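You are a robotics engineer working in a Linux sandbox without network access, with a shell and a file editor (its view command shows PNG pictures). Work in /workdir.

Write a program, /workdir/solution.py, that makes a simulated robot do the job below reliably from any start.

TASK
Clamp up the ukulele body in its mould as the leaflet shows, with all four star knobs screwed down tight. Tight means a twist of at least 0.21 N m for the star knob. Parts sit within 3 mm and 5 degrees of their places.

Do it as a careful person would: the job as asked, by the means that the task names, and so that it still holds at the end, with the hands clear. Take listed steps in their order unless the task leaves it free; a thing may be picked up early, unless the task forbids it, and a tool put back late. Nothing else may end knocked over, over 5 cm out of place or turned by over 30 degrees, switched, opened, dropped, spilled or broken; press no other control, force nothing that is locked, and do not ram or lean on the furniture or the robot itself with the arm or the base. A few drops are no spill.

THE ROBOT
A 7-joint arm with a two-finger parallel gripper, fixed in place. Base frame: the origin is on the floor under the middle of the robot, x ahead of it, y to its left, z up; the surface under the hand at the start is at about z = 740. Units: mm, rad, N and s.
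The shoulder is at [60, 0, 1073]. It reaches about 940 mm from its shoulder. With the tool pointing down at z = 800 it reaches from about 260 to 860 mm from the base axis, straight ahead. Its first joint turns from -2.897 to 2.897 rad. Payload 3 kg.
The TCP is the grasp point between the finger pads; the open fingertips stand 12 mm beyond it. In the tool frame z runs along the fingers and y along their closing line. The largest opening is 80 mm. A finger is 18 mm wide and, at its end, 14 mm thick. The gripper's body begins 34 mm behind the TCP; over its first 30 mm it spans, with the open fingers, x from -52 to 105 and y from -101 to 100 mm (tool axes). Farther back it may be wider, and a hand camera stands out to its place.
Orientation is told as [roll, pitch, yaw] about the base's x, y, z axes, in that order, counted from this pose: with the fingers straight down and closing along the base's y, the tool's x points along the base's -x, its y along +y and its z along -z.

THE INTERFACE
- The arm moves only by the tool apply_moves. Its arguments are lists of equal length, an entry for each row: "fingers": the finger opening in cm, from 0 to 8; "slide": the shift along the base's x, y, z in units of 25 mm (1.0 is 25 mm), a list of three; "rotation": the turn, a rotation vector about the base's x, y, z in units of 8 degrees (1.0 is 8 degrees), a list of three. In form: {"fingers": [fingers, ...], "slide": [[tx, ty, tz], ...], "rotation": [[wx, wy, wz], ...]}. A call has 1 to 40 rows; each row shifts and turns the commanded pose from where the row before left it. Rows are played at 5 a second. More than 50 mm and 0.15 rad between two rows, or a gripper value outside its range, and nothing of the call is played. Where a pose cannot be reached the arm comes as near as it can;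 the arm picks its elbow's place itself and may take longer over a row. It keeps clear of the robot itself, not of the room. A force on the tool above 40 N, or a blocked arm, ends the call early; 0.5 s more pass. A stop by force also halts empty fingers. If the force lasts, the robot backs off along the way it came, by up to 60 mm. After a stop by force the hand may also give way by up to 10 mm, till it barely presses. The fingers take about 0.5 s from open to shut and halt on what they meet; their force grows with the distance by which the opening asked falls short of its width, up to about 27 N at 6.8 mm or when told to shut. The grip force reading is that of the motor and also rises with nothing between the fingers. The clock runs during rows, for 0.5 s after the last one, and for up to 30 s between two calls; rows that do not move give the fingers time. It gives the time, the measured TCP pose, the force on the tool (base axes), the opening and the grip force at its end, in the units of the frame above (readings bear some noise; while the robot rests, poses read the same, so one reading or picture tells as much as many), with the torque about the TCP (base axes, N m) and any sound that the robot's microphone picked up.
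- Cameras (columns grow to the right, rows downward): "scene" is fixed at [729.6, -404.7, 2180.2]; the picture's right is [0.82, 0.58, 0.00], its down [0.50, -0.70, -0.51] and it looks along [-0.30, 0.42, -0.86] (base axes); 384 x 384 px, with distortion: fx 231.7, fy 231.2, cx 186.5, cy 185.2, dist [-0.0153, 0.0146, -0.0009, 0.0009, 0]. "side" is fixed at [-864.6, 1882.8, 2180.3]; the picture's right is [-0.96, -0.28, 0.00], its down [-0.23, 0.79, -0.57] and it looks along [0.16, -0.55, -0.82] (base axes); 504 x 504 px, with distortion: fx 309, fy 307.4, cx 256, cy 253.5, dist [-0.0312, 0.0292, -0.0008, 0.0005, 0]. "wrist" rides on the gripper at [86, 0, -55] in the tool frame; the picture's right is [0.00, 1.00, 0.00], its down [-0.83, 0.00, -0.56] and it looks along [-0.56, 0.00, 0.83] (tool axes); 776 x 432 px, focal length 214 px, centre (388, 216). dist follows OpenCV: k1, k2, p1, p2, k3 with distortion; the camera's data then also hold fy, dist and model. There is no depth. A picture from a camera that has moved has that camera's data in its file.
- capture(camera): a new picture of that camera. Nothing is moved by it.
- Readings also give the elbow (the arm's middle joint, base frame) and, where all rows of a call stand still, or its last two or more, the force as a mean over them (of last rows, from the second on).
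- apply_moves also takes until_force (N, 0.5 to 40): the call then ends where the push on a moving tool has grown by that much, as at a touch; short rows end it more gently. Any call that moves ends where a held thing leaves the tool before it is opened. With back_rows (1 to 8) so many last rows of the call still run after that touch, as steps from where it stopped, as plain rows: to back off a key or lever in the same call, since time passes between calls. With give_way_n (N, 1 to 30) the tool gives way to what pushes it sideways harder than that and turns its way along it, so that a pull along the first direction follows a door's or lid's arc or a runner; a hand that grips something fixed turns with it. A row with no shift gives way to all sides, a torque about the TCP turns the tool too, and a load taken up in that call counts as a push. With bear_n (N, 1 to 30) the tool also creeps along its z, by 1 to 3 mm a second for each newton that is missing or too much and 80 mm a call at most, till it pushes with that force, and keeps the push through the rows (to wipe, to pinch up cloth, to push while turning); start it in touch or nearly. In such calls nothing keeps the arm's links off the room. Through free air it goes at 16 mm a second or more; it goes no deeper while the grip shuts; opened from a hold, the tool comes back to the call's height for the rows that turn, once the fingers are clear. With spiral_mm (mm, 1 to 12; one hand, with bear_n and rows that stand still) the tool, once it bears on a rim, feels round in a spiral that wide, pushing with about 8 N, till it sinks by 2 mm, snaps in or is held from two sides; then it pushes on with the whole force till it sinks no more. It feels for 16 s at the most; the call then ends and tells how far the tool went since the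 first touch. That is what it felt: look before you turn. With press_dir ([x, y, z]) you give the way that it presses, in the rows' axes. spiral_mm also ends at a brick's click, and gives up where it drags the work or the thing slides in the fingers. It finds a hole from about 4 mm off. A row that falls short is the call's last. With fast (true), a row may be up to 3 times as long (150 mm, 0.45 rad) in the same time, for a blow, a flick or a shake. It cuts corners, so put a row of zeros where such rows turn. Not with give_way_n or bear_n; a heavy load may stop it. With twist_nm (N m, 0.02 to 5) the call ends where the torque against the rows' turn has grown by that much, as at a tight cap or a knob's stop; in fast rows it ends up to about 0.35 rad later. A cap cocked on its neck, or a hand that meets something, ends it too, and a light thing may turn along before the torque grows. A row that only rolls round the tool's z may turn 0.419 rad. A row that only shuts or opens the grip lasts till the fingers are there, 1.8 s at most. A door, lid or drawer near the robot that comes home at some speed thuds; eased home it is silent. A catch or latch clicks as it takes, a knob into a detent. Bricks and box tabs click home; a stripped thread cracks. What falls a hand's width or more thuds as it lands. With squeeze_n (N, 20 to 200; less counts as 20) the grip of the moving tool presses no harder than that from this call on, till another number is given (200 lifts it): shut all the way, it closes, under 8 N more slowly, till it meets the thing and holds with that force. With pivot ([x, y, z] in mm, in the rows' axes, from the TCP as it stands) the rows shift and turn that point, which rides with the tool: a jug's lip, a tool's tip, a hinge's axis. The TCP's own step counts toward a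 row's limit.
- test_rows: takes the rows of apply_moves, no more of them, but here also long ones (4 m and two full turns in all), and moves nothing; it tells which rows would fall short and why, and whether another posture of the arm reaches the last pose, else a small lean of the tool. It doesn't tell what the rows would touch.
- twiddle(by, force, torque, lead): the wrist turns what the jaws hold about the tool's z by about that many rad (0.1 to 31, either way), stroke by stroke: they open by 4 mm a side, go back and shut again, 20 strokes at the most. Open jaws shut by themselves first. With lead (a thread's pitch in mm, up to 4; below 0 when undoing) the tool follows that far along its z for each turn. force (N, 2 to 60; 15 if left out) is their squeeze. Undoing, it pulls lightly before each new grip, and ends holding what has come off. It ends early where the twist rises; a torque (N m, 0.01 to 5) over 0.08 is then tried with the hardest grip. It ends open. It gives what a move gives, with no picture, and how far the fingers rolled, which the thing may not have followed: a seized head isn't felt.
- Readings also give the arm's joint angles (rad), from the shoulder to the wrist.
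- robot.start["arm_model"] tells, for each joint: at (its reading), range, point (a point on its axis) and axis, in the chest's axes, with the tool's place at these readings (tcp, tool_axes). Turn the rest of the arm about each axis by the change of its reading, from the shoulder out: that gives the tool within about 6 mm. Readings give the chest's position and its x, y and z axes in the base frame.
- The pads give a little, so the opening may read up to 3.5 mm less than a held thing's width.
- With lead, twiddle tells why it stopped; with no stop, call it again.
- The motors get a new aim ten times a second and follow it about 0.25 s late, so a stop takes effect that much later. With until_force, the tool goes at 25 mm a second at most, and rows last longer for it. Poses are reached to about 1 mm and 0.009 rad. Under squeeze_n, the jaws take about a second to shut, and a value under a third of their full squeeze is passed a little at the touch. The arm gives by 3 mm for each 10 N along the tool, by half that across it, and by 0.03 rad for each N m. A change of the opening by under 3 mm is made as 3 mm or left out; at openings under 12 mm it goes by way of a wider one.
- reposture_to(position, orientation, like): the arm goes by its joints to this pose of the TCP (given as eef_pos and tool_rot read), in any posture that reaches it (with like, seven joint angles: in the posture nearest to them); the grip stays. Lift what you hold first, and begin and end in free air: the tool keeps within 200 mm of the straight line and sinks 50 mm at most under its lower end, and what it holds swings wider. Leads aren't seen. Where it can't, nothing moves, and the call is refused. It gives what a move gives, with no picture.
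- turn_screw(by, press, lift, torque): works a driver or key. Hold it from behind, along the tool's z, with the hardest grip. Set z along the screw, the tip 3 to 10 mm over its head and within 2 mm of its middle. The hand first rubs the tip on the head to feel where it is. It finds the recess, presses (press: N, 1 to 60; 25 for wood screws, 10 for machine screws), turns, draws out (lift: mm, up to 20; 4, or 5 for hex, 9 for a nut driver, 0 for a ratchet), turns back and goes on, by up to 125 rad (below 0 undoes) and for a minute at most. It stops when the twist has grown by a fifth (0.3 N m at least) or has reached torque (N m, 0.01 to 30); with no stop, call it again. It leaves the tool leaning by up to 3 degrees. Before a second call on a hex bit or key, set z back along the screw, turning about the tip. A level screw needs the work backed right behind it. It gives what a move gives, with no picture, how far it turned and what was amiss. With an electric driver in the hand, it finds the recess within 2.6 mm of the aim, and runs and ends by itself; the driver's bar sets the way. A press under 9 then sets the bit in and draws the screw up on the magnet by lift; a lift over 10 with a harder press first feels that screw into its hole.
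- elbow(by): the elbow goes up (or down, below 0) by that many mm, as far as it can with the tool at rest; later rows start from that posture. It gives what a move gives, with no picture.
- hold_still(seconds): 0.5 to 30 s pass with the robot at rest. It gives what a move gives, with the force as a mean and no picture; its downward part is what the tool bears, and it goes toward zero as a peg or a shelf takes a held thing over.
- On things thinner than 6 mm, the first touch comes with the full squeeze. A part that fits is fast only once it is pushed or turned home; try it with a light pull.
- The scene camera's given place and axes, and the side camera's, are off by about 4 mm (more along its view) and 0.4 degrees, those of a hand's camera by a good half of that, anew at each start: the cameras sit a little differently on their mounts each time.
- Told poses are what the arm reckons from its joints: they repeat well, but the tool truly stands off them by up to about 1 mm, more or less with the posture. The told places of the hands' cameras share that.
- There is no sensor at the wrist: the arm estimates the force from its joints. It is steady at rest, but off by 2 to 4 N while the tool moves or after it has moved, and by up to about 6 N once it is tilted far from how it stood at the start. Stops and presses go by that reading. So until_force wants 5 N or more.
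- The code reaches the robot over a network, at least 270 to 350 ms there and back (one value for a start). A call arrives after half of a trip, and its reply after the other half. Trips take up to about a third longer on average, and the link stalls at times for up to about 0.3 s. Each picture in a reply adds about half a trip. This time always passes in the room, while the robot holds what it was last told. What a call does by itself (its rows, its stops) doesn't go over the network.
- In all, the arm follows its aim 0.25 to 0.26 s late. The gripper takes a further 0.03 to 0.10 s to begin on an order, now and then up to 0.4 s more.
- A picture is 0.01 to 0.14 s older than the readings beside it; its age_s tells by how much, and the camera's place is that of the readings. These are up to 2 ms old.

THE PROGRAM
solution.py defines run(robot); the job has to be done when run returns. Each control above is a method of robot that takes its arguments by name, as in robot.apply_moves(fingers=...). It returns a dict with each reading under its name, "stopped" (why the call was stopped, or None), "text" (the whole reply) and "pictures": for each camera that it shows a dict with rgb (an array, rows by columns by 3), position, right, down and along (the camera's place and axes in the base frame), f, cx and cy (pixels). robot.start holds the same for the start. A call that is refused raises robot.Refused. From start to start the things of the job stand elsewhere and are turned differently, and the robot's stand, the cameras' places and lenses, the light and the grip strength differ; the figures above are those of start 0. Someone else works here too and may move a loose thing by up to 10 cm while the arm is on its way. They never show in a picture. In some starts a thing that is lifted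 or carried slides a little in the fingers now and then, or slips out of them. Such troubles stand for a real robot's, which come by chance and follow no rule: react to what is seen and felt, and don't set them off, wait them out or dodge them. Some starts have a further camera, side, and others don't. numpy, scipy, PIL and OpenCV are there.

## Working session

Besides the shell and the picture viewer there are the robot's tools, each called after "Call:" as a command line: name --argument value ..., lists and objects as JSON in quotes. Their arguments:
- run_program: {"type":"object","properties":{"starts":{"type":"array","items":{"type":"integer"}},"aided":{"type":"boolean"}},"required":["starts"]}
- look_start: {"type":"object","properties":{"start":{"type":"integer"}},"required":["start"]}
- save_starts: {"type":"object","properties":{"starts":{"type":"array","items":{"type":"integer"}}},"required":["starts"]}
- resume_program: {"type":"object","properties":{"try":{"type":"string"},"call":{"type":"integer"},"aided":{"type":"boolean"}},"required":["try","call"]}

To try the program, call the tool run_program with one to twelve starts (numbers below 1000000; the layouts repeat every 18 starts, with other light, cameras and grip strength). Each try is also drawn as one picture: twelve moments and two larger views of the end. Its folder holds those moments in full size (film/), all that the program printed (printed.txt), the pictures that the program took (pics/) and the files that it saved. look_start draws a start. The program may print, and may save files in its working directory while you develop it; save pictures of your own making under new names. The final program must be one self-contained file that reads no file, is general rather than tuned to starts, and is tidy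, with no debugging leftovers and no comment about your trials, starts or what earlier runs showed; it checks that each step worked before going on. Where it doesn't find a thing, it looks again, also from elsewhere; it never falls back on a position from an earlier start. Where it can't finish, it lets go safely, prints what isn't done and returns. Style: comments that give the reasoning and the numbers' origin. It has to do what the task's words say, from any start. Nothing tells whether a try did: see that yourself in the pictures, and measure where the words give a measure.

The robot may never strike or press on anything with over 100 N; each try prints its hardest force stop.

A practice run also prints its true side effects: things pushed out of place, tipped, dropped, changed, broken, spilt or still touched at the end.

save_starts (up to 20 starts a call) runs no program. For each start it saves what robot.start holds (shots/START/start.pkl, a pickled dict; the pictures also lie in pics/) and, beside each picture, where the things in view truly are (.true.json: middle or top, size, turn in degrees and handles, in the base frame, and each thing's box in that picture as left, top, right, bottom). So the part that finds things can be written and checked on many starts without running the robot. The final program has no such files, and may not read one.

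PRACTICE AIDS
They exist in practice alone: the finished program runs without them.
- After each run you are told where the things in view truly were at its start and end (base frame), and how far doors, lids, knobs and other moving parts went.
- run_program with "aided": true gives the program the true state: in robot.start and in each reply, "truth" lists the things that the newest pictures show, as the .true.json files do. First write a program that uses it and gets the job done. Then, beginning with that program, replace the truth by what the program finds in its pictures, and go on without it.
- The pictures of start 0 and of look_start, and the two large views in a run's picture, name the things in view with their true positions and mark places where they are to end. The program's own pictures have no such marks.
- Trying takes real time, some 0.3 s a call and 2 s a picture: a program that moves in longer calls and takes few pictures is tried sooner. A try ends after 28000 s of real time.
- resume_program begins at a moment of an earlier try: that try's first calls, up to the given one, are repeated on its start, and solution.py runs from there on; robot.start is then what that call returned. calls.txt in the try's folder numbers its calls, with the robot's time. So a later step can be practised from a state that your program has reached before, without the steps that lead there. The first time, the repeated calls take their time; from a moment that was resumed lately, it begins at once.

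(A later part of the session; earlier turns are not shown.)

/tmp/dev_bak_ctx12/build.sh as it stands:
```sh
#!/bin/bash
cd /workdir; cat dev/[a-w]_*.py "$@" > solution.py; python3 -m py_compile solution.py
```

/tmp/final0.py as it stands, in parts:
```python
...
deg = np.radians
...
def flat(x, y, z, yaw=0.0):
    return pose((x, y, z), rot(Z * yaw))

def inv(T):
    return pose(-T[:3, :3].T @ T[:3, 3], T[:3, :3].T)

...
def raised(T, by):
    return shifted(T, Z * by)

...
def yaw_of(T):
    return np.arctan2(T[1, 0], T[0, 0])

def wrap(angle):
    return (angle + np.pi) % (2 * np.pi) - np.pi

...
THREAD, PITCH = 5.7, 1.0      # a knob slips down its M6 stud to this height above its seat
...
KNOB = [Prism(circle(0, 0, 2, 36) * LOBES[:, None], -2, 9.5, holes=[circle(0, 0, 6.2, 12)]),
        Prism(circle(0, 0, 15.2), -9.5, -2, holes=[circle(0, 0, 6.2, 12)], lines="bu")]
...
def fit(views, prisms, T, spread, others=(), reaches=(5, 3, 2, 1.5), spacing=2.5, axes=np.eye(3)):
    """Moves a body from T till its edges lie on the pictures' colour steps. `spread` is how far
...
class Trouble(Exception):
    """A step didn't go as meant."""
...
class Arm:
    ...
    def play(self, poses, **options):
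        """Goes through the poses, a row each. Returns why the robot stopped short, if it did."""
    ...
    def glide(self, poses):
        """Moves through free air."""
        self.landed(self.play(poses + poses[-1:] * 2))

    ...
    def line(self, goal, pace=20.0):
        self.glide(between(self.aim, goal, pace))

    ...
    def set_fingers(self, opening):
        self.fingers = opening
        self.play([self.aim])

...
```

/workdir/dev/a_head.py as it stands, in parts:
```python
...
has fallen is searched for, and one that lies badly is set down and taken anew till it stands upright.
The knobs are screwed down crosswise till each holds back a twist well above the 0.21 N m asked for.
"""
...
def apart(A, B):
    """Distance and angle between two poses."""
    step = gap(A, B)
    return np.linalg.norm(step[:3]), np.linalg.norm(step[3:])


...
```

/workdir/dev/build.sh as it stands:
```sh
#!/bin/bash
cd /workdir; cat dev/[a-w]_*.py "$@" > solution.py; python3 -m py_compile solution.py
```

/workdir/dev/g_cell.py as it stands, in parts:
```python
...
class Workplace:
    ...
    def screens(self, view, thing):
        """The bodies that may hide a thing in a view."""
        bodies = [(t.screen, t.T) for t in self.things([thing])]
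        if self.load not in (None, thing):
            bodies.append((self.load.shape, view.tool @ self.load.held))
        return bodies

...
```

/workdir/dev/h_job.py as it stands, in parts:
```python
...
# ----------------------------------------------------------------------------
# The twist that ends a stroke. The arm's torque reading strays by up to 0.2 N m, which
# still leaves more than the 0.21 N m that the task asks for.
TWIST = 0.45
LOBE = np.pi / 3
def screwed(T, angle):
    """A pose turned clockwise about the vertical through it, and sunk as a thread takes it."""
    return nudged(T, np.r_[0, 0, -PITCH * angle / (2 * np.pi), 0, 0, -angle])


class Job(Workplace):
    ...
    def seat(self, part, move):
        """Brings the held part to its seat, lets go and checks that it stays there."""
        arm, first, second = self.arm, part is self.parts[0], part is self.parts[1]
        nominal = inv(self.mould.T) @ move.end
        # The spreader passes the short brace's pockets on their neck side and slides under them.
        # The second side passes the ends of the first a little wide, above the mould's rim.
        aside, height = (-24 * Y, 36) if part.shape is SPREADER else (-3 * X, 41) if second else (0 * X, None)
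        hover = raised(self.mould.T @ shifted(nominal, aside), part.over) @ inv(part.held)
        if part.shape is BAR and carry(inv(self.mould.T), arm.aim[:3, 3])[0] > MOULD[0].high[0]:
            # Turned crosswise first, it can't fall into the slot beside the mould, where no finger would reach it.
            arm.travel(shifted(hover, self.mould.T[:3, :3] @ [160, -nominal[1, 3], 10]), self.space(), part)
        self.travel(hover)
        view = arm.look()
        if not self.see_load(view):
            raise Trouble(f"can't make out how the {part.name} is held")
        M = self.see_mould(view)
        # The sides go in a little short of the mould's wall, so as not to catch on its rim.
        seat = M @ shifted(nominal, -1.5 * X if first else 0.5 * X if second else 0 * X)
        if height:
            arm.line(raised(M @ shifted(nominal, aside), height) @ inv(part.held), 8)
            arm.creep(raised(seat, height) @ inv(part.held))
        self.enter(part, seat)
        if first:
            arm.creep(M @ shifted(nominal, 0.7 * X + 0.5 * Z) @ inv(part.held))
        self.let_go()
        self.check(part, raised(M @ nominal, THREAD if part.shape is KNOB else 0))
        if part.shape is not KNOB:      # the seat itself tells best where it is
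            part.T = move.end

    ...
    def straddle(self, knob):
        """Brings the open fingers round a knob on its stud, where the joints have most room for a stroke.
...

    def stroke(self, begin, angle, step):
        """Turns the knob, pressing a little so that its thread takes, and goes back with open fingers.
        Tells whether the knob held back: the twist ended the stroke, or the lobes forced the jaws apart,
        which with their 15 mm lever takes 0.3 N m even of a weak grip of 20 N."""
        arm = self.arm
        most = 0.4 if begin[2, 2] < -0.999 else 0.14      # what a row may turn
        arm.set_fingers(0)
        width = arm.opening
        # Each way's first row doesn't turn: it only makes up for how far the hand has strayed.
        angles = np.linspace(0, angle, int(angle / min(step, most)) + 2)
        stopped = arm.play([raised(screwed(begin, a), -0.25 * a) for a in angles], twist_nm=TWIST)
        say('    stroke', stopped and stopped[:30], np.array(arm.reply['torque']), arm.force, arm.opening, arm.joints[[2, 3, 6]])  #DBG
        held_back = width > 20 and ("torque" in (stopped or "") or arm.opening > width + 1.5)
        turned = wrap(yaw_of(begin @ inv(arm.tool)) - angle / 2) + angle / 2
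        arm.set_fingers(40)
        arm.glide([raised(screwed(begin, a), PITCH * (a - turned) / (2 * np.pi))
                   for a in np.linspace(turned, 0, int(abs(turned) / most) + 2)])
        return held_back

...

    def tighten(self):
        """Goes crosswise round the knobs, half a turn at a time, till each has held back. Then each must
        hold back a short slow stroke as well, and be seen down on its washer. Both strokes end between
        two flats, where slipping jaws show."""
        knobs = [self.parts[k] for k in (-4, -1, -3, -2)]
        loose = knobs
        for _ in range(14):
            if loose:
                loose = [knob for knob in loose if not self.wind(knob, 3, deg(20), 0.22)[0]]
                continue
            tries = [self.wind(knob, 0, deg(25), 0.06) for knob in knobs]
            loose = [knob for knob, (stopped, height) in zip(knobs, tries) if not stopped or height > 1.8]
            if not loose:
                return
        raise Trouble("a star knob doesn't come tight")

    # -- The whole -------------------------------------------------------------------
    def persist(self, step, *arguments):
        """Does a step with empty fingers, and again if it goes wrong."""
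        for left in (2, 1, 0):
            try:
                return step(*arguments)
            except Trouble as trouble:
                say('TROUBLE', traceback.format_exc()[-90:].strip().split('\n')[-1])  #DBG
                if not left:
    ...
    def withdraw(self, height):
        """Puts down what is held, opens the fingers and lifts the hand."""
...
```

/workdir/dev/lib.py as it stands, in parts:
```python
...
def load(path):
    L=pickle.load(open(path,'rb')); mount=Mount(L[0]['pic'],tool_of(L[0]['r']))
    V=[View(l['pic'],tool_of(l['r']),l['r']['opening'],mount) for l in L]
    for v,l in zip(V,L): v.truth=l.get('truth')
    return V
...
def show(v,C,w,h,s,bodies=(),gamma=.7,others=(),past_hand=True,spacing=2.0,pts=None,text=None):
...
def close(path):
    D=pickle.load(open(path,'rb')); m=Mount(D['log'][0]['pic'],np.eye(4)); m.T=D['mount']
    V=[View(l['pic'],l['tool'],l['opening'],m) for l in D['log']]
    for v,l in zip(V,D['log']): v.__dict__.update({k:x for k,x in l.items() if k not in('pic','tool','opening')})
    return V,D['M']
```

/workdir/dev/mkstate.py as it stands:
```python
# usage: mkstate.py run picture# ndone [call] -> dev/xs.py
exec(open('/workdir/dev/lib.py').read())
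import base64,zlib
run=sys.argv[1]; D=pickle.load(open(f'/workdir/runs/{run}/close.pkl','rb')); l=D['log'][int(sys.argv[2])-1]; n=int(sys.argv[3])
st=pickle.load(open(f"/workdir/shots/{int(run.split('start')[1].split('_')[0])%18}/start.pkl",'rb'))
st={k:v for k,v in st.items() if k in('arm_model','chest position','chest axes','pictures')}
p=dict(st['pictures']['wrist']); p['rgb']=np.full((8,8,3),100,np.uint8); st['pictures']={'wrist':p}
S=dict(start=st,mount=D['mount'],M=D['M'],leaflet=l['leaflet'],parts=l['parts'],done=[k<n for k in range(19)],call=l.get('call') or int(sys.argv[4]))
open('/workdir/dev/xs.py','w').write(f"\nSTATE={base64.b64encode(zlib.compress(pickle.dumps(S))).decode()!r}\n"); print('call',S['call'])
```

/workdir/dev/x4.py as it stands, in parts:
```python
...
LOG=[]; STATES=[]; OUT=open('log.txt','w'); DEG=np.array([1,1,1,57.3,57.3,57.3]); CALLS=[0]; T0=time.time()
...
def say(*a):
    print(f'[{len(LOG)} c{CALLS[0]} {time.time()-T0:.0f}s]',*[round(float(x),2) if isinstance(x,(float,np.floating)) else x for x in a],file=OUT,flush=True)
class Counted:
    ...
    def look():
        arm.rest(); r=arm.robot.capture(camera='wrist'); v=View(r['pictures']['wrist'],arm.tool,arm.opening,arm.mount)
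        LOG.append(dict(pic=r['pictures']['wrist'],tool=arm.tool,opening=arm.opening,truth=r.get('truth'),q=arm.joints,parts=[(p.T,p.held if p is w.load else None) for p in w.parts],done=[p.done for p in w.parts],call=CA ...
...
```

```bash
cd /workdir && for s in 242 247; do echo == $s; grep -n '  stroke \|  knob \|MEASURE' runs/057_start$s/log.txt | tail -36 | head -33 | sed 's/stopped in row/row/; s/: the torque g//' | cut -c1-110; done
```

```text
== 242
388:[146 c962 2132s]     stroke None [-0.19  0.04  0.  ] [-1.   2.7  2.3] 25.9 [0.15 2.83 0.35]
389:[146 c966 2143s]     stroke None [-0.15 -0.08 -0.18] [-2.6 -0.2  2.4] 25.9 [0.2  2.78 0.03]
390:[147 c971 2148s]   knob [-0.29 -0.8   0.98 -0.55  0.1  80.52] 0.88
391:[147 c975 2161s]     stroke None [ 0.08  0.1  -0.14] [-5.8  2.6  3. ] 25.9 [-0.73  2.49  0.44]
392:[148 c980 2166s]   knob [   0.45   -0.93    0.47    0.23    0.09 -161.34] 0.88
393:[148 c984 2180s]     stroke None [ 0.02  0.01 -0.02] [-7.4  2.3  1.8] 25.9 [-0.68  2.43  1.06]
394:[149 c989 2185s]   knob [  0.3   -1.22  -0.16  -0.15  -0.07 117.75] 0.86
395:[149 c993 2192s]     stroke None [ 0.   0.2 -0.1] [-0.2  3.7  3.4] 25.9 [-0.34  2.91  0.37]
396:[149 c997 2200s]     stroke None [-0.02  0.15 -0.03] [ 1.9 -1.2 -0.6] 25.9 [-0.31  2.91  0.36]
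397:[149 c1001 2208s]     stroke None [ 0.2  -0.01  0.  ] [-1.3  3.6  2.2] 25.9 [-0.31  2.96  0.52]
398:[150 c1006 2212s]   knob [-1.76 -0.42  1.04 -0.52  0.13 -0.19] 0.84
399:[150 c1010 2222s]     stroke None [ 0.    0.2  -0.06] [ 0.9 -0.1  1.2] 25.9 [-0.03  2.89  0.53]
400:[150 c1014 2231s]     stroke None [-0.13  0.15 -0.11] [ 0.6  2.  -1.3] 25.9 [0.03 2.79 0.2 ]
401:[151 c1019 2235s]   knob [ -0.37  -0.34   0.08  -0.32   0.16 120.  ] 0.84
402:[151 c1023 2246s]     stroke None [ 0.03  0.13 -0.07] [-1.3 -0.1  0.9] 25.9 [-0.8   2.48  0.75]
403:[152 c1028 2250s]   knob [   0.02   -1.36   -0.17    0.35   -0.04 -121.8 ] 0.82
404:[152 c1032 2257s]     stroke row 7 [-0.16  0.27 -0.41] [ 1.4  0.6 -0.7] 25.9 [-0.24  2.44 -1.84]
405:[153 c1037 2261s]   knob [  1.    -0.65   0.05   0.14   0.01 115.57] 0.84
406:[153 c1041 2268s]     stroke row 7 [-0.27  0.17 -0.48] [ 1.6 -0.4 -0.9] 25.9 [-0.06  2.88 -0.16]
407:[154 c1046 2272s]   knob [-1.07 -0.27 -0.08 -0.27  0.05 20.86] 0.91
408:[154 c1050 2281s]     stroke row 14: the torque  [-0.01  0.15 -0.45] [ 1.5  0.3 -2. ] 25.9 [ 0.15  2.78 -0
409:[155 c1055 2286s]   knob [ -0.34  -0.46   0.07   0.01   0.51 149.12] 0.88
410:[155 c1059 2295s]     stroke row 7 [ 0.18  0.28 -0.24] [-1.1  0.3  1.6] 25.9 [-0.34  2.5  -1.06]
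411:[156 c1064 2299s]   knob [  0.17  -1.54   0.18   0.51  -0.22 -67.06] 0.81
412:[156 c1068 2304s]     stroke row 4 [-0.03 -0.11 -0.41] [-1.7 -0.5  1.7] 25.9 [ 0.04  2.44 -2.75]
413:[157 c1073 2308s]   knob [  1.07  -0.42  -0.28   0.01   0.03 173.26] 0.9
414:[157 c1077 2314s]     stroke row 4 [-0.35 -0.01 -0.32] [ 0.3 -0.3 -1.6] 25.9 [-0.    2.87 -0.12]
415:[158 c1082 2318s]   knob [-1.38 -0.28  0.67 -0.44  0.35 75.38] 0.89
416:[158 c1086 2326s]     stroke row 8 [-0.18 -0.06 -0.54] [ 0.5  0.1 -0.7] 25.9 [ 0.25  2.84 -0.39]
417:[159 c1091 2330s]   knob [  -0.41   -0.57    0.15   -0.06   -0.6  -168.4 ] 0.86
418:[159 c1095 2336s]     stroke row 3 [-0.16  0.22 -0.32] [-0.6  0.6 -0.4] 25.9 [-0.24  2.5  -3.06]
419:[160 c1100 2340s]   knob [  1.12  -1.43  -0.03   0.34   0.05 -68.44] 0.76
420:[171 c1175 2453s] MEASURE 0 1 -1.0 [[0.0, -0.14, -0.22, 25.9, -67.0], [1.3, -0.12, -0.01, 25.9, -67.0], [2
== 247
346:[137 c805 1806s]     stroke None [-0.21  0.56 -0.07] [-3.7  0.7  4.2] 25.6 [-0.01  2.5   0.55]
347:[138 c810 1811s]   knob [   2.14   -0.81    1.44    0.22   -0.1  -142.61] 0.77
348:[138 c814 1823s]     stroke None [-0.13  0.45 -0.01] [-3.3 -1.   1.8] 25.6 [-0.45  1.7   1.09]
349:[139 c819 1828s]   knob [   0.39   -1.5     1.04    0.21    0.12 -141.06] 0.73
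350:[139 c823 1841s]     stroke None [0.16 0.07 0.04] [-3.5 -0.9  2.5] 25.6 [-0.27  1.7   0.46]
351:[140 c828 1846s]   knob [  1.1   -0.95   0.64  -0.43   0.34 151.7 ] 0.82
352:[140 c832 1859s]     stroke None [-0.04  0.1  -0.09] [-0.3  0.2  3.8] 25.6 [-0.08  2.51  0.58]
353:[141 c837 1863s]   knob [  1.65  -1.14   1.41   0.04   0.3  139.36] 0.79
354:[141 c841 1878s]     stroke row 15: the torque  [-0.36  0.19 -0.3 ] [ 0.5 -0.7  0.5] 25.6 [0.09 2.5  0.18]
355:[142 c846 1882s]   knob [   1.45   -0.9     0.67    0.13   -0.06 -120.13] 0.79
356:[142 c850 1899s]     stroke None [-0.3   0.6   0.04] [3.3 1.9 3.3] 25.6 [-0.3   1.71  0.48]
357:[143 c855 1904s]   knob [   0.87   -0.9     0.26   -0.18    0.04 -100.99] 0.78
358:[143 c859 1917s]     stroke None [-0.29  0.07  0.  ] [0.4 0.9 2.4] 25.6 [-0.28  1.7   0.81]
359:[144 c864 1922s]   knob [   1.15   -1.22    0.08    0.07   -0.52 -168.39] 0.8
360:[144 c868 1935s]     stroke None [-0.04 -0.13  0.2 ] [-6.4  1.5  3.7] 25.6 [-0.09  2.51  0.92]
361:[145 c873 1940s]   knob [  1.25  -0.82   0.72   0.11   0.24 179.57] 0.81
362:[145 c877 1957s]     stroke None [0.01 0.14 0.27] [ 0.8 -2.8  2.7] 25.6 [-0.34  1.71  0.81]
363:[146 c882 1963s]   knob [  1.    -0.94  -0.29  -0.05  -0.12 -60.69] 0.91
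364:[146 c886 1972s]     stroke row 10: the torque  [-0.01  0.48  0.09] [3.3 1.7 1.3] 26.0 [ 0.01  1.71 -0.51]
365:[147 c891 1978s]   knob [   0.9    -0.87   -0.52    0.24   -0.2  -144.05] 0.87
366:[147 c895 1985s]     stroke row 3 [ 0.25  0.13 -0.43] [ 4.9 -0.3  0.3] 25.6 [ 0.3   2.51 -2.07]
367:[148 c900 1990s]   knob [  0.78  -1.33   0.58   0.51  -0.16 177.47] 0.85
368:[148 c904 1997s]     stroke row 5 [-0.31 -0.04 -0.35] [4.2 0.1 0.9] 25.6 [ 0.15  1.71 -1.46]
369:[149 c909 2003s]   knob [  0.61  -1.34  -0.04   0.36   0.05 -36.82] 0.78
370:[149 c913 2008s]     stroke row 4 [0.24 0.06 0.18] [ 0.9 -1.3  0.6] 26.0 [ 0.4   1.69 -2.37]
371:[150 c918 2013s]   knob [   1.74   -0.93   -0.19   -0.18   -0.3  -145.34] 0.8
372:[150 c922 2018s]     stroke row 3 [-0.2   0.47 -0.31] [3.5 1.2 0.9] 25.6 [ 0.33  2.51 -2.03]
373:[151 c927 2022s]   knob [   0.64   -1.17    0.4    -0.09   -0.11 -123.86] 0.86
374:[151 c931 2028s]     stroke row 3 [-0.53  0.24 -0.33] [1.1 0.3 0.1] 25.6 [ 0.5   2.49 -2.8 ]
375:[152 c936 2032s]   knob [   2.68   -0.63    1.1     0.19   -0.06 -120.61] 0.84
376:[152 c940 2038s]     stroke row 3 [-0.1  -0.09 -0.19] [1.2 1.3 0.6] 25.6 [ 0.28  1.71 -2.42]
377:[153 c945 2042s]   knob [  1.26  -1.31  -0.06   0.26  -0.28 -37.48] 0.83
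378:[164 c1020 2148s] MEASURE 0 1 -1.0 [[-0.2, -0.11, 0.09, 25.6, 95.0], [0.6, -0.12, 0.39, 25.6, 94.0], [1.6,
```

```bash
cd /workdir && grep -h "rolled" runs/0[12]*/log.txt 2>/dev/null | sed 's/.*chest axes: [^|]*|//' | cut -c1-330 | sed 's/[0-9]\+\.[0-9]\+/#/g' | sort | uniq -c | sort -rn | head -12; grep -n -B2 -A12 "twiddle" runs/020_start15/solution.py | head -70
```

```text
      2  fingers rolled: # | strokes: 6 [ -#  -#   #   #   # #] None
      1  fingers rolled: # | strokes: 7 [ -#  -#   #   #   # #] None
      1  fingers rolled: # | strokes: 7 [  #  -#  #   #    # #] None
      1  fingers rolled: # | strokes: 7 [  #  -#    #   #   # #] None
      1  fingers rolled: # | strokes: 7 [   #   -#    #   -#    -# -#] None
      1  fingers rolled: # | strokes: 6 | stopped: the twist at the wrist rose to the torque asked for [   #   -#    #   -#   -# -#] the twist at the wrist rose to the torque asked for
      1  fingers rolled: # | strokes: 6 [ -#    #  #   #   # #] None
      1  fingers rolled: # | strokes: 6 [ -#    #   #   #   # #] None
      1  fingers rolled: # | strokes: 6 [  #  -1.     #   #  -# #] None
      1  fingers rolled: # | strokes: 6 [  #   #  #   #   # #] None
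      1  fingers rolled: # | strokes: 6 [   #   -#    #   -#    -# -#] None
      1  fingers rolled: # | strokes: 6 [   #   -#    #   -#    -# -# ] None
1715-        w.straddle(p,-1.0)
1716-        for k in range(3):
1717:            r=arm.robot.twiddle(by=25,force=20,torque=0.3,lead=1.0); arm.note(r); arm.aim=arm.tool; arm.fingers=40
1718:            say('twiddle',r['stopped'],r['fingers rolled'],r['strokes'],r['torque'])
1719-            if r['stopped']: break
1720-        p.T=raised(p.T,-2.5); w.see_knob(p); arm.line(raised(arm.aim,30)); truth()
```

```bash
cd /workdir && cat > dev/x14.py <<'P'

def knob_truth(w,knob):
    w.arm.look(); L=LOG[-1]['truth'] or []
    ks=[t for t in L if t['name']=='star knob' and np.linalg.norm(np.array(t['centre'])-knob.T[:3,3])<15]
    return (ks[0]['yaw'],ks[0]['centre'][2]) if ks else None
def main(w):
    arm=w.arm; knobs=w.parts[-4:]
    for rnd in range(2):
      for n in (0,3,1,2):
        knob=knobs[n]
        begin,_=w.straddle(knob)
        say('KNOB',n,begin[2,2],knob_truth(w,knob))
        for s in range(10):
            arm.set_fingers(0); width=arm.opening; rows=[]; cam=False
            for k in range(1,7):
                arm.play([screwed(begin,deg(a)) for a in np.linspace(10*k-10,10*k,4)[(k>1):]])
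                rows.append((10*k-np.degrees(wrap(yaw_of(begin@inv(arm.tool)))),arm.reply['torque'][2],arm.opening))
                cam|=arm.opening>width+2.5
            arm.set_fingers(40)
            arm.glide([screwed(begin,a) for a in np.linspace(deg(60),0,9)])
            rows=np.array(rows)
            say(' S',s,'lag',rows[:,0].round(1),'tq',rows[:,1],'open',rows[:,2],knob_truth(w,knob))
            if cam: break
        view=arm.look(); arm.line(raised(arm.aim,30)); others=w.screens(view,knob)
        knob.T=max((fit([view], KNOB, knob.T @ flat(0, 0, 0, deg(spin)), (1, 1, 2, 0.01, 0.01, 0.2), others,(6, 4, 2.5, 1.5), 1.2) for spin in (0, 15, 30, 45)),key=lambda f:f[1])[0]
    w.withdraw(100)
P
python3 dev/mkstate.py 057_start242 160 19; dev/build.sh dev/x4.py dev/xs.py dev/x14.py; sed -n 1098,1104p runs/057_start242/calls.txt
```

```text
call 1099
1098 2359.1 s hold_still
1099 2359.4 s capture
1100 2361.3 s apply_moves
1101 2364.2 s apply_moves
1102 2366.2 s apply_moves
1103 2367.8 s apply_moves
1104 2369.1 s hold_still
```

Call:
resume_program --try "057_start242" --call 1100 --aided true

```text
start 242: the program ran to its end; ended at 2598 s after 148 calls; force stops 0; side effects: none; picture: runs/058_start242/film.png
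truly, at the start (base frame, mm): bent side middle [427.0, -272.0, 778.0], turned 180.0 degrees; bent side middle [427.0, -158.0, 778.0], turned 180.0 degrees; neck block middle [620.0, -155.0, 778.0], turned -72.0 degrees; tail block middle [655.0, -90.0, 778.0], turned -61.0 degrees; waist spreader middle [693.0, -350.0, 760.0], turned 120.0 degrees; medium brace middle [575.0, -358.0, 766.0], turned -90.0 degrees; short brace middle [575.0, -275.0, 766.0], turned 0.0 degrees; long brace middle [395.0, -358.0, 766.0], turned -90.0 degrees; soundboard middle [460.0, 338.0, 768.0], turned 0.0 degrees; clamp bar middle [585.0, 70.0, 787.0], turned 0.0 degrees; clamp bar middle [637.0, 70.0, 787.0], turned 0.0 degrees; thick washer middle [370.0, 452.0, 764.0], turned -90.0 degrees; thick washer middle [440.0, 452.0, 764.0], turned -90.0 degrees; thick washer middle [510.0, 452.0, 764.0], turned -90.0 degrees; thick washer middle [580.0, 452.0, 764.0], turned -90.0 degrees; star knob middle [376.0, 578.0, 749.0], turned -120.0 degrees
truly, at the end (base frame, mm): bent side middle [470.0, 70.0, 787.0], turned -90.0 degrees; bent side middle [385.0, 70.0, 787.0], turned -90.0 degrees; neck block middle [428.0, -30.0, 787.0], turned -91.0 degrees; tail block middle [428.0, 174.0, 787.0], turned -90.0 degrees; waist spreader middle [428.0, 44.0, 774.0], turned 90.0 degrees; soundboard middle [428.0, 70.0, 813.0], turned -90.0 degrees; clamp bar middle [429.0, 127.0, 822.0], turned -90.0 degrees; clamp bar middle [429.0, -4.0, 822.0], turned -90.0 degrees; thick washer middle [530.0, 126.0, 831.0], turned -158.0 degrees; thick washer middle [325.0, 127.0, 831.0], turned -177.0 degrees; thick washer middle [325.0, -4.0, 831.0], turned -136.0 degrees; star knob middle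 [325.0, 126.0, 842.0], turned 40.0 degrees; star knob middle [531.0, 126.0, 842.0], turned -87.0 degrees; star knob middle [324.0, -4.0, 842.0], turned 102.0 degrees; star knob middle [530.0, -4.0, 842.0], turned 20.0 degrees; body mould middle [428.0, 70.0, 800.0], turned -90.0 degrees
truly, parts that move: care kit box right side turns from 90 (shut) to 0 (open) degrees: 0 at the start, 0 to 0 on the way, 0 at the end
```

```bash
cd /workdir && ls runs | tail -2 && cut -c1-230 runs/058_start242/log.txt
```

```text
057_start251
058_start242
[1 c1103 1450s] KNOB 0 -1.0 (-67.0, 842.0)
[2 c1114 1465s]  S 0 lag [1.1 1.4 1.2 0.8 0.5 0.6] tq [ 0.34  0.44  0.29  0.14  0.07 -0.1 ] open [25.9 25.9 28.1 29.2 30.  29.2] (-86.0, 842.0)
[4 c1121 1471s] KNOB 3 -0.91 (135.0, 842.0)
[5 c1132 1491s]  S 0 lag [0.5 0.8 1.  0.6 0.4 0.4] tq [0.32 0.47 0.39 0.44 0.19 0.19] open [25.9 25.9 26.3 28.1 29.2 29.6] (107.0, 842.0)
[7 c1139 1496s] KNOB 1 -0.91 (72.0, 842.0)
[8 c1150 1516s]  S 0 lag [1.1 1.3 1.4 1.1 0.8 0.8] tq [0.27 0.34 0.26 0.28 0.24 0.15] open [25.9 25.9 26.3 27.4 29.2 29.6] (41.0, 842.0)
[10 c1157 1521s] KNOB 2 -1.0 (52.0, 842.0)
[11 c1168 1539s]  S 0 lag [1.1 1.2 1.4 1.  0.8 0.3] tq [0.58 0.67 0.58 0.39 0.19 0.1 ] open [25.9 25.9 25.9 27.4 28.9 29.6] (20.0, 842.0)
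[13 c1175 1543s] KNOB 0 -1.0 (-86.0, 842.0)
[14 c1186 1561s]  S 0 lag [ 1.1  0.8  0.6  0.4  0.2 -0.1] tq [ 0.4   0.3   0.25 -0.04 -0.16 -0.19] open [27.8 29.2 30.  29.6 28.1 25.9] (-87.0, 842.0)
[16 c1193 1566s] KNOB 3 -0.91 (107.0, 842.0)
[17 c1204 1584s]  S 0 lag [ 0.8  0.7  0.8  0.5 -0.1 -0.4] tq [ 0.3   0.23  0.21  0.02 -0.1  -0.25] open [27.  28.9 29.6 29.6 28.5 26.3] (102.0, 842.0)
[19 c1211 1589s] KNOB 1 -0.91 (41.0, 842.0)
[20 c1222 1610s]  S 0 lag [ 1.   0.9  0.9  0.5 -0.2  0.6] tq [ 0.19  0.11 -0.12 -0.12 -0.34  0.06] open [27.8 29.2 30.  29.2 27.8 25.9] (40.0, 842.0)
[21 c1225 1612s]   hop [ 0.68 -0.27 -0.09  2.92 -0.61  0.77 -0.66] [-0.17  0.11  0.15  2.5  -0.04  0.53 -2.4 ] 
[21 c1227 1613s]   hopped [ 0.02  0.   -0.02 -0.    0.01  0.01 -0.01] [ 0.27  0.03  0.01  0.07  0.25 -0.12]
[22 c1231 1615s] KNOB 2 -1.0 (21.0, 842.0)
[23 c1242 1634s]  S 0 lag [ 1.1  1.   0.3  0.1 -0.1  1. ] tq [ 0.19  0.15  0.   -0.09 -0.18  0.29] open [28.1 29.2 30.  29.2 27.8 25.9] (20.0, 842.0)
```

```bash
cd /workdir && python3 - <<'P'
import re
s=open('dev/h_job.py').read()
a=s.index("    def stroke(self, begin, angle, step):"); b=s.index("        view = arm.look()\n        arm.line(raised(arm.aim, 30))\n        others")
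s=s[:a]+'''    def stroke(self, begin, angle, hard):
        """Turns the knob, pressing a little so that its thread takes, and goes back with open fingers.
        Tells whether the knob held back: the twist ended the stroke, or the lobes forced the jaws apart.
        A `hard` stroke heeds only the jaws. With the lobes' 15 mm lever, parting them takes 0.3 N m even
        of a weak grip of 20 N, which is the proof of the 0.21 N m asked for."""
        arm = self.arm
        most = 0.4 if begin[2, 2] < -0.999 else 0.14      # what a row may turn
        arm.set_fingers(0)
        width = arm.opening
        # Each way's first row doesn't turn: it only makes up for how far the hand has strayed.
        angles = np.linspace(0, angle, int(angle / (0.06 if hard else most)) + 2)
        rows = [raised(screwed(begin, a), -0.25 * a) for a in angles]
        # A hard stroke goes by 10 degrees: past the lobes' tips, 30 degrees on, the jaws would turn the knob back.
        for first in range(0, len(rows), 3) if hard else [0]:
            stopped = arm.play(rows[first:first + 3]) if hard else arm.play(rows, twist_nm=TWIST)
            held_back = width > 20 and ("torque" in (stopped or "") or arm.opening > width + 1.5)
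            if stopped or held_back:
                break
        say('    stroke', hard, first, stopped and stopped[:30], np.array(arm.reply['torque']), arm.force, width, arm.opening)  #DBG
        turned = wrap(yaw_of(begin @ inv(arm.tool)) - angle / 2) + angle / 2
        arm.set_fingers(40)
        arm.glide([raised(screwed(begin, a), PITCH * (a - turned) / (2 * np.pi))
                   for a in np.linspace(turned, 0, int(abs(turned) / most) + 2)])
        return held_back

    def wind(self, knob, lobes, beyond=0.0, hard=False):
        """Turns a knob on by so many lobes, or till it holds back; after whole lobes the fingers meet its flats
        again. A last stroke may go `beyond` that. Returns whether it held back, and its height above its seat."""
        arm, (begin, most), stopped = self.arm, self.straddle(knob), False
        strokes = [LOBE * min(most, lobes - done) for done in range(0, lobes, most)]
        strokes[-1] += beyond
        for angle in strokes:
            stopped = self.stroke(begin, angle, hard)
            if stopped:
                break
            begin, knob.T = (raised(T, -PITCH * angle / (2 * np.pi)) for T in (begin, knob.T))
'''+s[b:]
a=s.index("    def tighten(self):"); b=s.index("    # -- The whole ---")
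s=s[:a]+'''    def tighten(self):
        """Goes crosswise round the knobs, half a turn at a time, till each has held back; these strokes end
        between two flats, where slipping jaws show. Then each must hold back a hard stroke and be seen down
        on its washer, in two rounds running, since one knob's pull may ease the others."""
        knobs = [self.parts[k] for k in (-4, -1, -3, -2)]
        loose, rounds = knobs, 0
        for _ in range(18):
            if loose:
                loose = [knob for knob in loose if not self.wind(knob, 3, deg(20))[0]]
                continue
            tries = [self.wind(knob, 1, deg(20), hard=True) for knob in knobs]
            loose = [knob for knob, (held_back, height) in zip(knobs, tries) if not held_back or height > 1.8]
            rounds = 0 if loose else rounds + 1
            if rounds == 2:
                return
        raise Trouble("a star knob doesn't come tight")

'''+s[b:]
s=s.replace('''# The twist that ends a stroke. The arm's torque reading strays by up to 0.2 N m, which
# still leaves more than the 0.21 N m that the task asks for.
''','''# The twist that ends a quick stroke. The arm's torque reading strays by 0.2 N m and more,
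# so this only tells that a knob is down, not yet that it is tight.
''')
open('dev/h_job.py','w').write(s)
s=open('dev/a_head.py').read()
s=s.replace("The knobs are screwed down crosswise till each holds back a twist well above the 0.21 N m asked for.","The knobs are screwed down crosswise till their lobes force the jaws apart, which takes over 0.21 N m.")
open('dev/a_head.py','w').write(s)
P
cat > dev/x15.py <<'P'

def main(w):
    def yaws():
        L=LOG[-1]['truth'] or []
        say('TRUE',[(t['centre'],t['yaw']) for t in L if t['name']=='star knob' and np.linalg.norm(np.array(t['centre'])-w.arm.tool[:3,3])<60])
    wind=w.wind
    def logged_wind(*a,**k):
        r=wind(*a,**k); yaws(); return r
    w.wind=logged_wind
    w.tighten(); w.withdraw(100); print('done')
P
dev/build.sh dev/x4.py dev/xs.py dev/x15.py; grep -n "== \|STOP\|TROUBLE" runs/057_start238/log.txt | sed -n 13,14p | cut -c1-60; sed -n 106,146p runs/057_start238/log.txt | cut -c1-210
```

```text
127:[60 c272 721s] TROUBLE a part slipped from the fingers 0
145:[70 c319 834s] TROUBLE the soundboard is gone from the f
[51 c219 601s] plan soundboard stops 0 cost 4.13 grip [-36.54 -36.03  10.5 ] [-0.98  0.21  0.  ] tilt [0. 0.]
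[52 c222 605s]   refit soundboard [ 0.09 -0.11  0.5   0.07  0.11 -0.01] 0.97
[52 c225 608s]   gripped 35.3 [-2.1 -0.1 -0.4] [-0.39  0.2   0.21  0.04 -0.13  0.14]
[53 c229 616s]   held [-0.09 -0.43 -0.06] [ 0.64 -0.1  -0.  ] 0.91 35.3
[53 c229 616s]   mould [-0.2  -0.02  0.21] [ 0.12 -0.14 -0.05] 0.92
[54 c233 622s]   held [ 0.29 -0.    0.14] [-0.13 -1.48  0.14] 0.91 35.3
[54 c233 622s]   enter 0 None [-1.3 -1.2  1.2] heights -7.05 2.3 [ 0.83 -0.45  8.22  1.51 -0.57 -0.49]
[55 c239 639s]   held [0.12 0.   0.23] [-0.01 -1.17  0.23] 0.93 35.6
[55 c239 639s]   enter 1.0 None [-1.1  0.7  1. ] heights -6.14 0.24 [ 0.5   0.2   7.65  1.25  0.02 -0.17]
[56 c245 658s]   held [ 0.05 -0.08  0.13] [-0.02 -0.77 -0.  ] 0.93 35.6
[56 c245 658s]   enter 1.5 None [-1.  -0.3  0.7] heights -5.83 -0.56 [-0.28 -0.14  7.4   0.86  0.3  -0.02]
[57 c251 669s]   held [-0.32  0.08 -0.22] [0.02 1.46 0.25] 0.92 35.6
[57 c251 669s]   enter 1.0 None [-1.8  0.4  0. ] heights -9.17 -0.62 [ 0.46 -0.25  5.71 -1.42  0.45 -0.  ]
[58 c257 683s]   held [-0.66  0.15 -0.45] [0.04 2.57 0.07] 0.87 35.3
[58 c257 683s]   enter 2.0 None [-1.1 -0.4 -0.6] heights -10.94 1.39 [-0.31 -0.43  5.83 -2.27  0.29 -0.16]
[59 c263 699s]   held [-0.81 -0.03 -0.35] [-0.09  2.92  0.28] 0.88 35.3
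[59 c263 699s]   enter 1.5 None [-2.5 -0.9  0.6] heights -13.23 3.44 [ 0.05 -0.46  5.7  -2.8   0.84 -0.29]
[60 c269 715s]   held [-0.97  0.08 -0.45] [0.28 3.2  0.19] 0.86 35.3
[60 c269 715s]   enter 2.5 None [-2.6  1.2  1.1] heights -12.79 2.52 [ 0.37 -0.32  5.47 -2.92  0.18 -0.1 ]
[60 c270 717s] TROUBLE the soundboard doesn't go in 35.3 [-37.5  -36.47 844.6 ] ts allow a turn about the tool's z of: [3.665, -2.967] | chest position: [0.0, 0.3, 1073.0] | chest axes: [[1.0, 0.0, 0.0], [0.0, 
[60 c272 721s]    STOP apply_moves stopped in row 3: the held thing left the tool; the commanded pose is now the measured one [556.5, 21.2, 886.6] [-1.5, -1.4, 0.3]
[60 c272 721s] TROUBLE a part slipped from the fingers 0.0 [-21.17   0.81 886.6 ] es: [[1.0, -0.0001, -0.0001], [0.0001, 1.0, 0.0], [0.0001, 0.0, 1.0]] | stopped in row 3: the held thing left the tool; the comm
[60 c272 721s] hunt soundboard 0 [  6.62  45.47 798.2 ]
[63 c281 727s]   review clamp bar [ 0.98 -0.36 -0.32 -0.01 -0.37 -0.08] 0.97
[63 c281 756s] guesses [('soun', 0.97), ('soun', 0.97), ('soun', 0.97), ('soun', 0.46), ('soun', 0.45), ('soun', 0.35), ('soun', 0.31), ('soun', 0.31)]
[63 c281 756s] found soundboard 0.97 at [  1.6 -27.  820. ] up [ 0.05 -0.04  1.  ] x [ 0.99 -0.15  0.05]
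[63 c281 757s] plan soundboard stops 0 cost 2.28 grip [ 36.54 -36.03  10.5 ] [-0.98 -0.21 -0.  ] tilt [3.7 0. ]
[64 c284 761s]   refit soundboard [-0.16 -0.1   0.07 -0.   -0.02 -0.12] 0.97
[64 c287 763s]   gripped 35.0 [-2.1 -0.3  0.6] [ 0.23 -0.43  0.24  0.07 -0.09  0.18]
[65 c291 768s]   held [-0.16  0.63 -0.05] [-0.41  0.1  -1.45] 0.87 35.0
[65 c291 768s]   mould [ 0.19  0.45 -0.06] [ 0.05  0.29 -0.03] 0.71
[66 c295 775s]   held [ 0.07 -0.35 -0.61] [-2.14 -0.5  -0.37] 0.83 35.0
[66 c295 775s]   enter 0 None [0.3 0.5 7. ] heights -2.13 4.88 [-0.16 -0.08 11.97 -0.02  2.31  0.21]
[67 c301 791s]   held [ 0.02 -0.35 -0.59] [-2.14 -0.21  0.05] 0.84 35.0
[67 c301 791s]   enter 1.0 None [-0.3  0.7  6.5] heights -2.41 5.01 [ 1.36  0.06 11.9  -0.06  2.38  0.05]
[68 c307 807s]   held [ 0.17 -0.31 -0.45] [-1.67 -0.65  0.05] 0.77 35.0
[68 c307 807s]   enter 1.5 None [-0.1 -0.1  7. ] heights -1.22 4.61 [ 0.82 -0.76 12.29  0.07  1.83 -0.07]
[69 c313 820s]   held [-0.02 -0.12  0.26] [-0.99 -0.22 -0.11] 0.85 35.0
[69 c313 820s]   enter 1.0 None [-1.4  0.  11. ] heights 0.04 3.03 [ 0.62  0.01 12.14 -0.02  0.96  0.18]
[70 c319 834s] TROUBLE the soundboard is gone from the fingers 0.0 [ 36.8  -36.04 830.5 ] , 2.276, -0.356, 0.358, -1.529] | elbow: [255.9, -53.8, 1328.9] | chest position: [0.0, 0.1, 1073.0] | chest axes: [[1.0
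[70 c319 834s] hunt soundboard 0 [  0.55   0.5  798.2 ]
```

Call:
resume_program --try "057_start242" --call 1100 --aided true

```text
start 242: the program ran to its end; ended at 2581 s after 125 calls; force stops 0; side effects: none; picture: runs/059_start242/film.png
truly, at the start (base frame, mm): bent side middle [427.0, -272.0, 778.0], turned 180.0 degrees; bent side middle [427.0, -158.0, 778.0], turned 180.0 degrees; neck block middle [620.0, -155.0, 778.0], turned -72.0 degrees; tail block middle [655.0, -90.0, 778.0], turned -61.0 degrees; waist spreader middle [693.0, -350.0, 760.0], turned 120.0 degrees; medium brace middle [575.0, -358.0, 766.0], turned -90.0 degrees; short brace middle [575.0, -275.0, 766.0], turned 0.0 degrees; long brace middle [395.0, -358.0, 766.0], turned -90.0 degrees; soundboard middle [460.0, 338.0, 768.0], turned 0.0 degrees; clamp bar middle [585.0, 70.0, 787.0], turned 0.0 degrees; clamp bar middle [637.0, 70.0, 787.0], turned 0.0 degrees; thick washer middle [370.0, 452.0, 764.0], turned -90.0 degrees; thick washer middle [440.0, 452.0, 764.0], turned -90.0 degrees; thick washer middle [510.0, 452.0, 764.0], turned -90.0 degrees; thick washer middle [580.0, 452.0, 764.0], turned -90.0 degrees; star knob middle [376.0, 578.0, 749.0], turned -120.0 degrees
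truly, at the end (base frame, mm): bent side middle [470.0, 70.0, 787.0], turned -90.0 degrees; bent side middle [385.0, 70.0, 787.0], turned -90.0 degrees; waist spreader middle [428.0, 43.0, 774.0], turned 90.0 degrees; soundboard middle [428.0, 70.0, 813.0], turned -90.0 degrees; clamp bar middle [429.0, 127.0, 822.0], turned -90.0 degrees; clamp bar middle [428.0, -4.0, 822.0], turned -90.0 degrees; thick washer middle [530.0, 126.0, 831.0], turned -158.0 degrees; thick washer middle [325.0, 127.0, 831.0], turned -177.0 degrees; star knob middle [325.0, 126.0, 842.0], turned 40.0 degrees; star knob middle [531.0, 126.0, 842.0], turned -91.0 degrees; star knob middle [530.0, -4.0, 842.0], turned 29.0 degrees; body mould middle [427.0, 70.0, 800.0], turned -90.0 degrees; mould workboard middle [475.0, 70.0, 759.0], turned -90.0 degrees; mould leaflet middle [783.0, 174.0, 873.0], turned -90.0 degrees
truly, parts that move: care kit box right side turns from 90 (shut) to 0 (open) degrees: 0 at the start, 0 to 0 on the way, 0 at the end
done
```

```bash
cd /workdir && grep "stroke\|TRUE" runs/059_start242/log.txt | sed 's/stopped in row/row/' | cut -c1-130; python3 - <<'P'
exec(open('/workdir/dev/lib.py').read())
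from PIL import Image
D=pickle.load(open('runs/057_start238/close.pkl','rb')); L=D['log']; M=D['M']
print(M[:3,3])
for k in (51,52,53,54,55,56,57,58,59,62,65):
    t={x['name']:x for x in (L[k]['truth'] or [])}
    print(k+1,[(n[:6],t[n]['centre'],t[n]['yaw'],t[n]['tilt']) for n in ('soundboard','body mould') if n in t])
print([(x['name'][:6],x['centre'],x['yaw'],x['tilt']) for x in L[52]['truth']])
W=Image.new('RGB',(1552,864))
for i,k in enumerate((53,55,57,59)): W.paste(Image.fromarray(L[k]['pic']['rgb']),(776*(i%2),432*(i//2)))
W.save('/tmp/v.png')
P
```

```text
[0 c1103 5s]     stroke False 0 row 3: the torque g [ 0.02 -0.03 -0.3 ] [-0.1 -0.6 -1. ] 25.9 25.9
[1 c1108 8s] TRUE [([531.0, 125.0, 842.0], -72.0)]
[1 c1112 14s]     stroke False 0 row 4: the torque g [-0.19 -0.09 -0.27] [-0.2  0.8  1.3] 25.9 25.9
[2 c1117 17s] TRUE [([325.0, -4.0, 842.0], 122.0)]
[2 c1121 23s]     stroke False 0 row 4: the torque g [-0.42  0.02 -0.38] [ 1.5  0.6 -1.6] 25.9 25.9
[3 c1126 27s] TRUE [([325.0, 126.0, 842.0], 55.0)]
[3 c1130 33s]     stroke False 0 row 3: the torque g [-0.22 -0.06 -0.45] [ 0.4  1.  -0.5] 25.9 25.9
[4 c1135 36s] TRUE [([531.0, -5.0, 842.0], 48.0)]
[4 c1141 46s]     stroke True 6 None [0.01 0.13 0.4 ] [-0.3 -2.3 -0.3] 25.9 28.1
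[5 c1146 51s] TRUE [([531.0, 126.0, 842.0], -86.0)]
[5 c1153 64s]     stroke True 9 None [0.05 0.32 0.32] [-1.  -0.6 -0.9] 25.9 28.9
[6 c1158 67s] TRUE [([325.0, -4.0, 842.0], 103.0)]
[6 c1164 76s]     stroke True 6 None [-0.24  0.35  0.15] [ 0.4 -0.5 -0.4] 25.9 28.1
[7 c1169 80s] TRUE [([325.0, 126.0, 842.0], 41.0)]
[7 c1175 89s]     stroke True 6 None [0.01 0.07 0.32] [ 4.3 -8.6 -0.3] 25.9 28.1
[8 c1180 93s] TRUE [([530.0, -4.0, 842.0], 35.0)]
[8 c1185 100s]     stroke True 3 None [0.1  0.06 0.4 ] [ 1.1 -3.3 -1.2] 25.9 28.1
[9 c1190 103s] TRUE [([531.0, 126.0, 842.0], -91.0)]
[9 c1195 111s]     stroke True 3 None [-0.26  0.08  0.36] [-2.9 -0.1  0.7] 25.9 28.5
[10 c1200 114s] TRUE [([325.0, -4.0, 842.0], 101.0)]
[10 c1205 122s]     stroke True 3 None [-0.14  0.18  0.13] [ 2.6 -1.6 -0.6] 25.9 28.9
[11 c1210 125s] TRUE [([324.0, 126.0, 842.0], 40.0)]
[11 c1217 134s]     stroke True 3 None [0.06 0.06 0.26] [-2.6 -3.3  2.9] 25.9 28.1
[12 c1222 137s] TRUE [([530.0, -4.0, 842.0], 29.0)]
[577.67  20.41   0.  ]
52 [('soundb', [610.0, 288.0, 768.0], 0.0, 0)]
53 [('soundb', [578.0, 20.0, 832.0], -90.0, 0), ('body m', [578.0, 20.0, 800.0], -90.0, 0)]
54 [('soundb', [579.0, 20.0, 822.0], -91.0, 2), ('body m', [578.0, 20.0, 800.0], -90.0, 0)]
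55 [('soundb', [578.0, 20.0, 821.0], -90.0, 1), ('body m', [578.0, 20.0, 800.0], -90.0, 0)]
56 [('soundb', [578.0, 20.0, 821.0], -90.0, 1), ('body m', [578.0, 20.0, 800.0], -90.0, 0)]
57 [('soundb', [578.0, 19.0, 819.0], -90.0, 1), ('body m', [578.0, 20.0, 800.0], -90.0, 0)]
58 [('soundb', [578.0, 19.0, 819.0], -90.0, 2), ('body m', [578.0, 20.0, 800.0], -90.0, 0)]
59 [('soundb', [578.0, 19.0, 819.0], -90.0, 3), ('body m', [578.0, 20.0, 800.0], -90.0, 0)]
60 [('soundb', [578.0, 19.0, 819.0], -90.0, 3)]
63 [('soundb', [579.0, -7.0, 820.0], -99.0, 4)]
66 [('soundb', [579.0, 21.0, 825.0], -90.0, 2), ('body m', [578.0, 17.0, 800.0], -90.0, 0)]
[('bent s', [621.0, 20.0, 787.0], -90.0, 0), ('bent s', [536.0, 20.0, 787.0], -90.0, 0), ('neck b', [578.0, -80.0, 787.0], -90.0, 0), ('tail b', [578.0, 124.0, 787.0], 90.0, 0), ('waist ', [578.0, -6.0, 774.0], -90.0, 0), ('medium', [578.0, -61.0, 806.0], -90.0, 0), ('short ', [578.0, 11.0, 806.0], -90.0, 0), ('long b', [579.0, 74.0, 811.0], -90.0, 4), ('soundb', [578.0, 20.0, 832.0], -90.0, 0), ('clamp ', [735.0, 20.0, 787.0], 0.0, 0), ('clamp ', [787.0, 20.0, 787.0], 0.0, 0), ('star k', [506.0, 450.0, 762.0], -84.0, 0), ('star k', [829.0, 442.0, 752.0], -128.0, 54), ('star k', [454.0, 423.0, 762.0], -31.0, 0), ('star k', [701.0, 499.0, 749.0], -73.0, 0), ('body m', [578.0, 20.0, 800.0], -90.0, 0)]
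```

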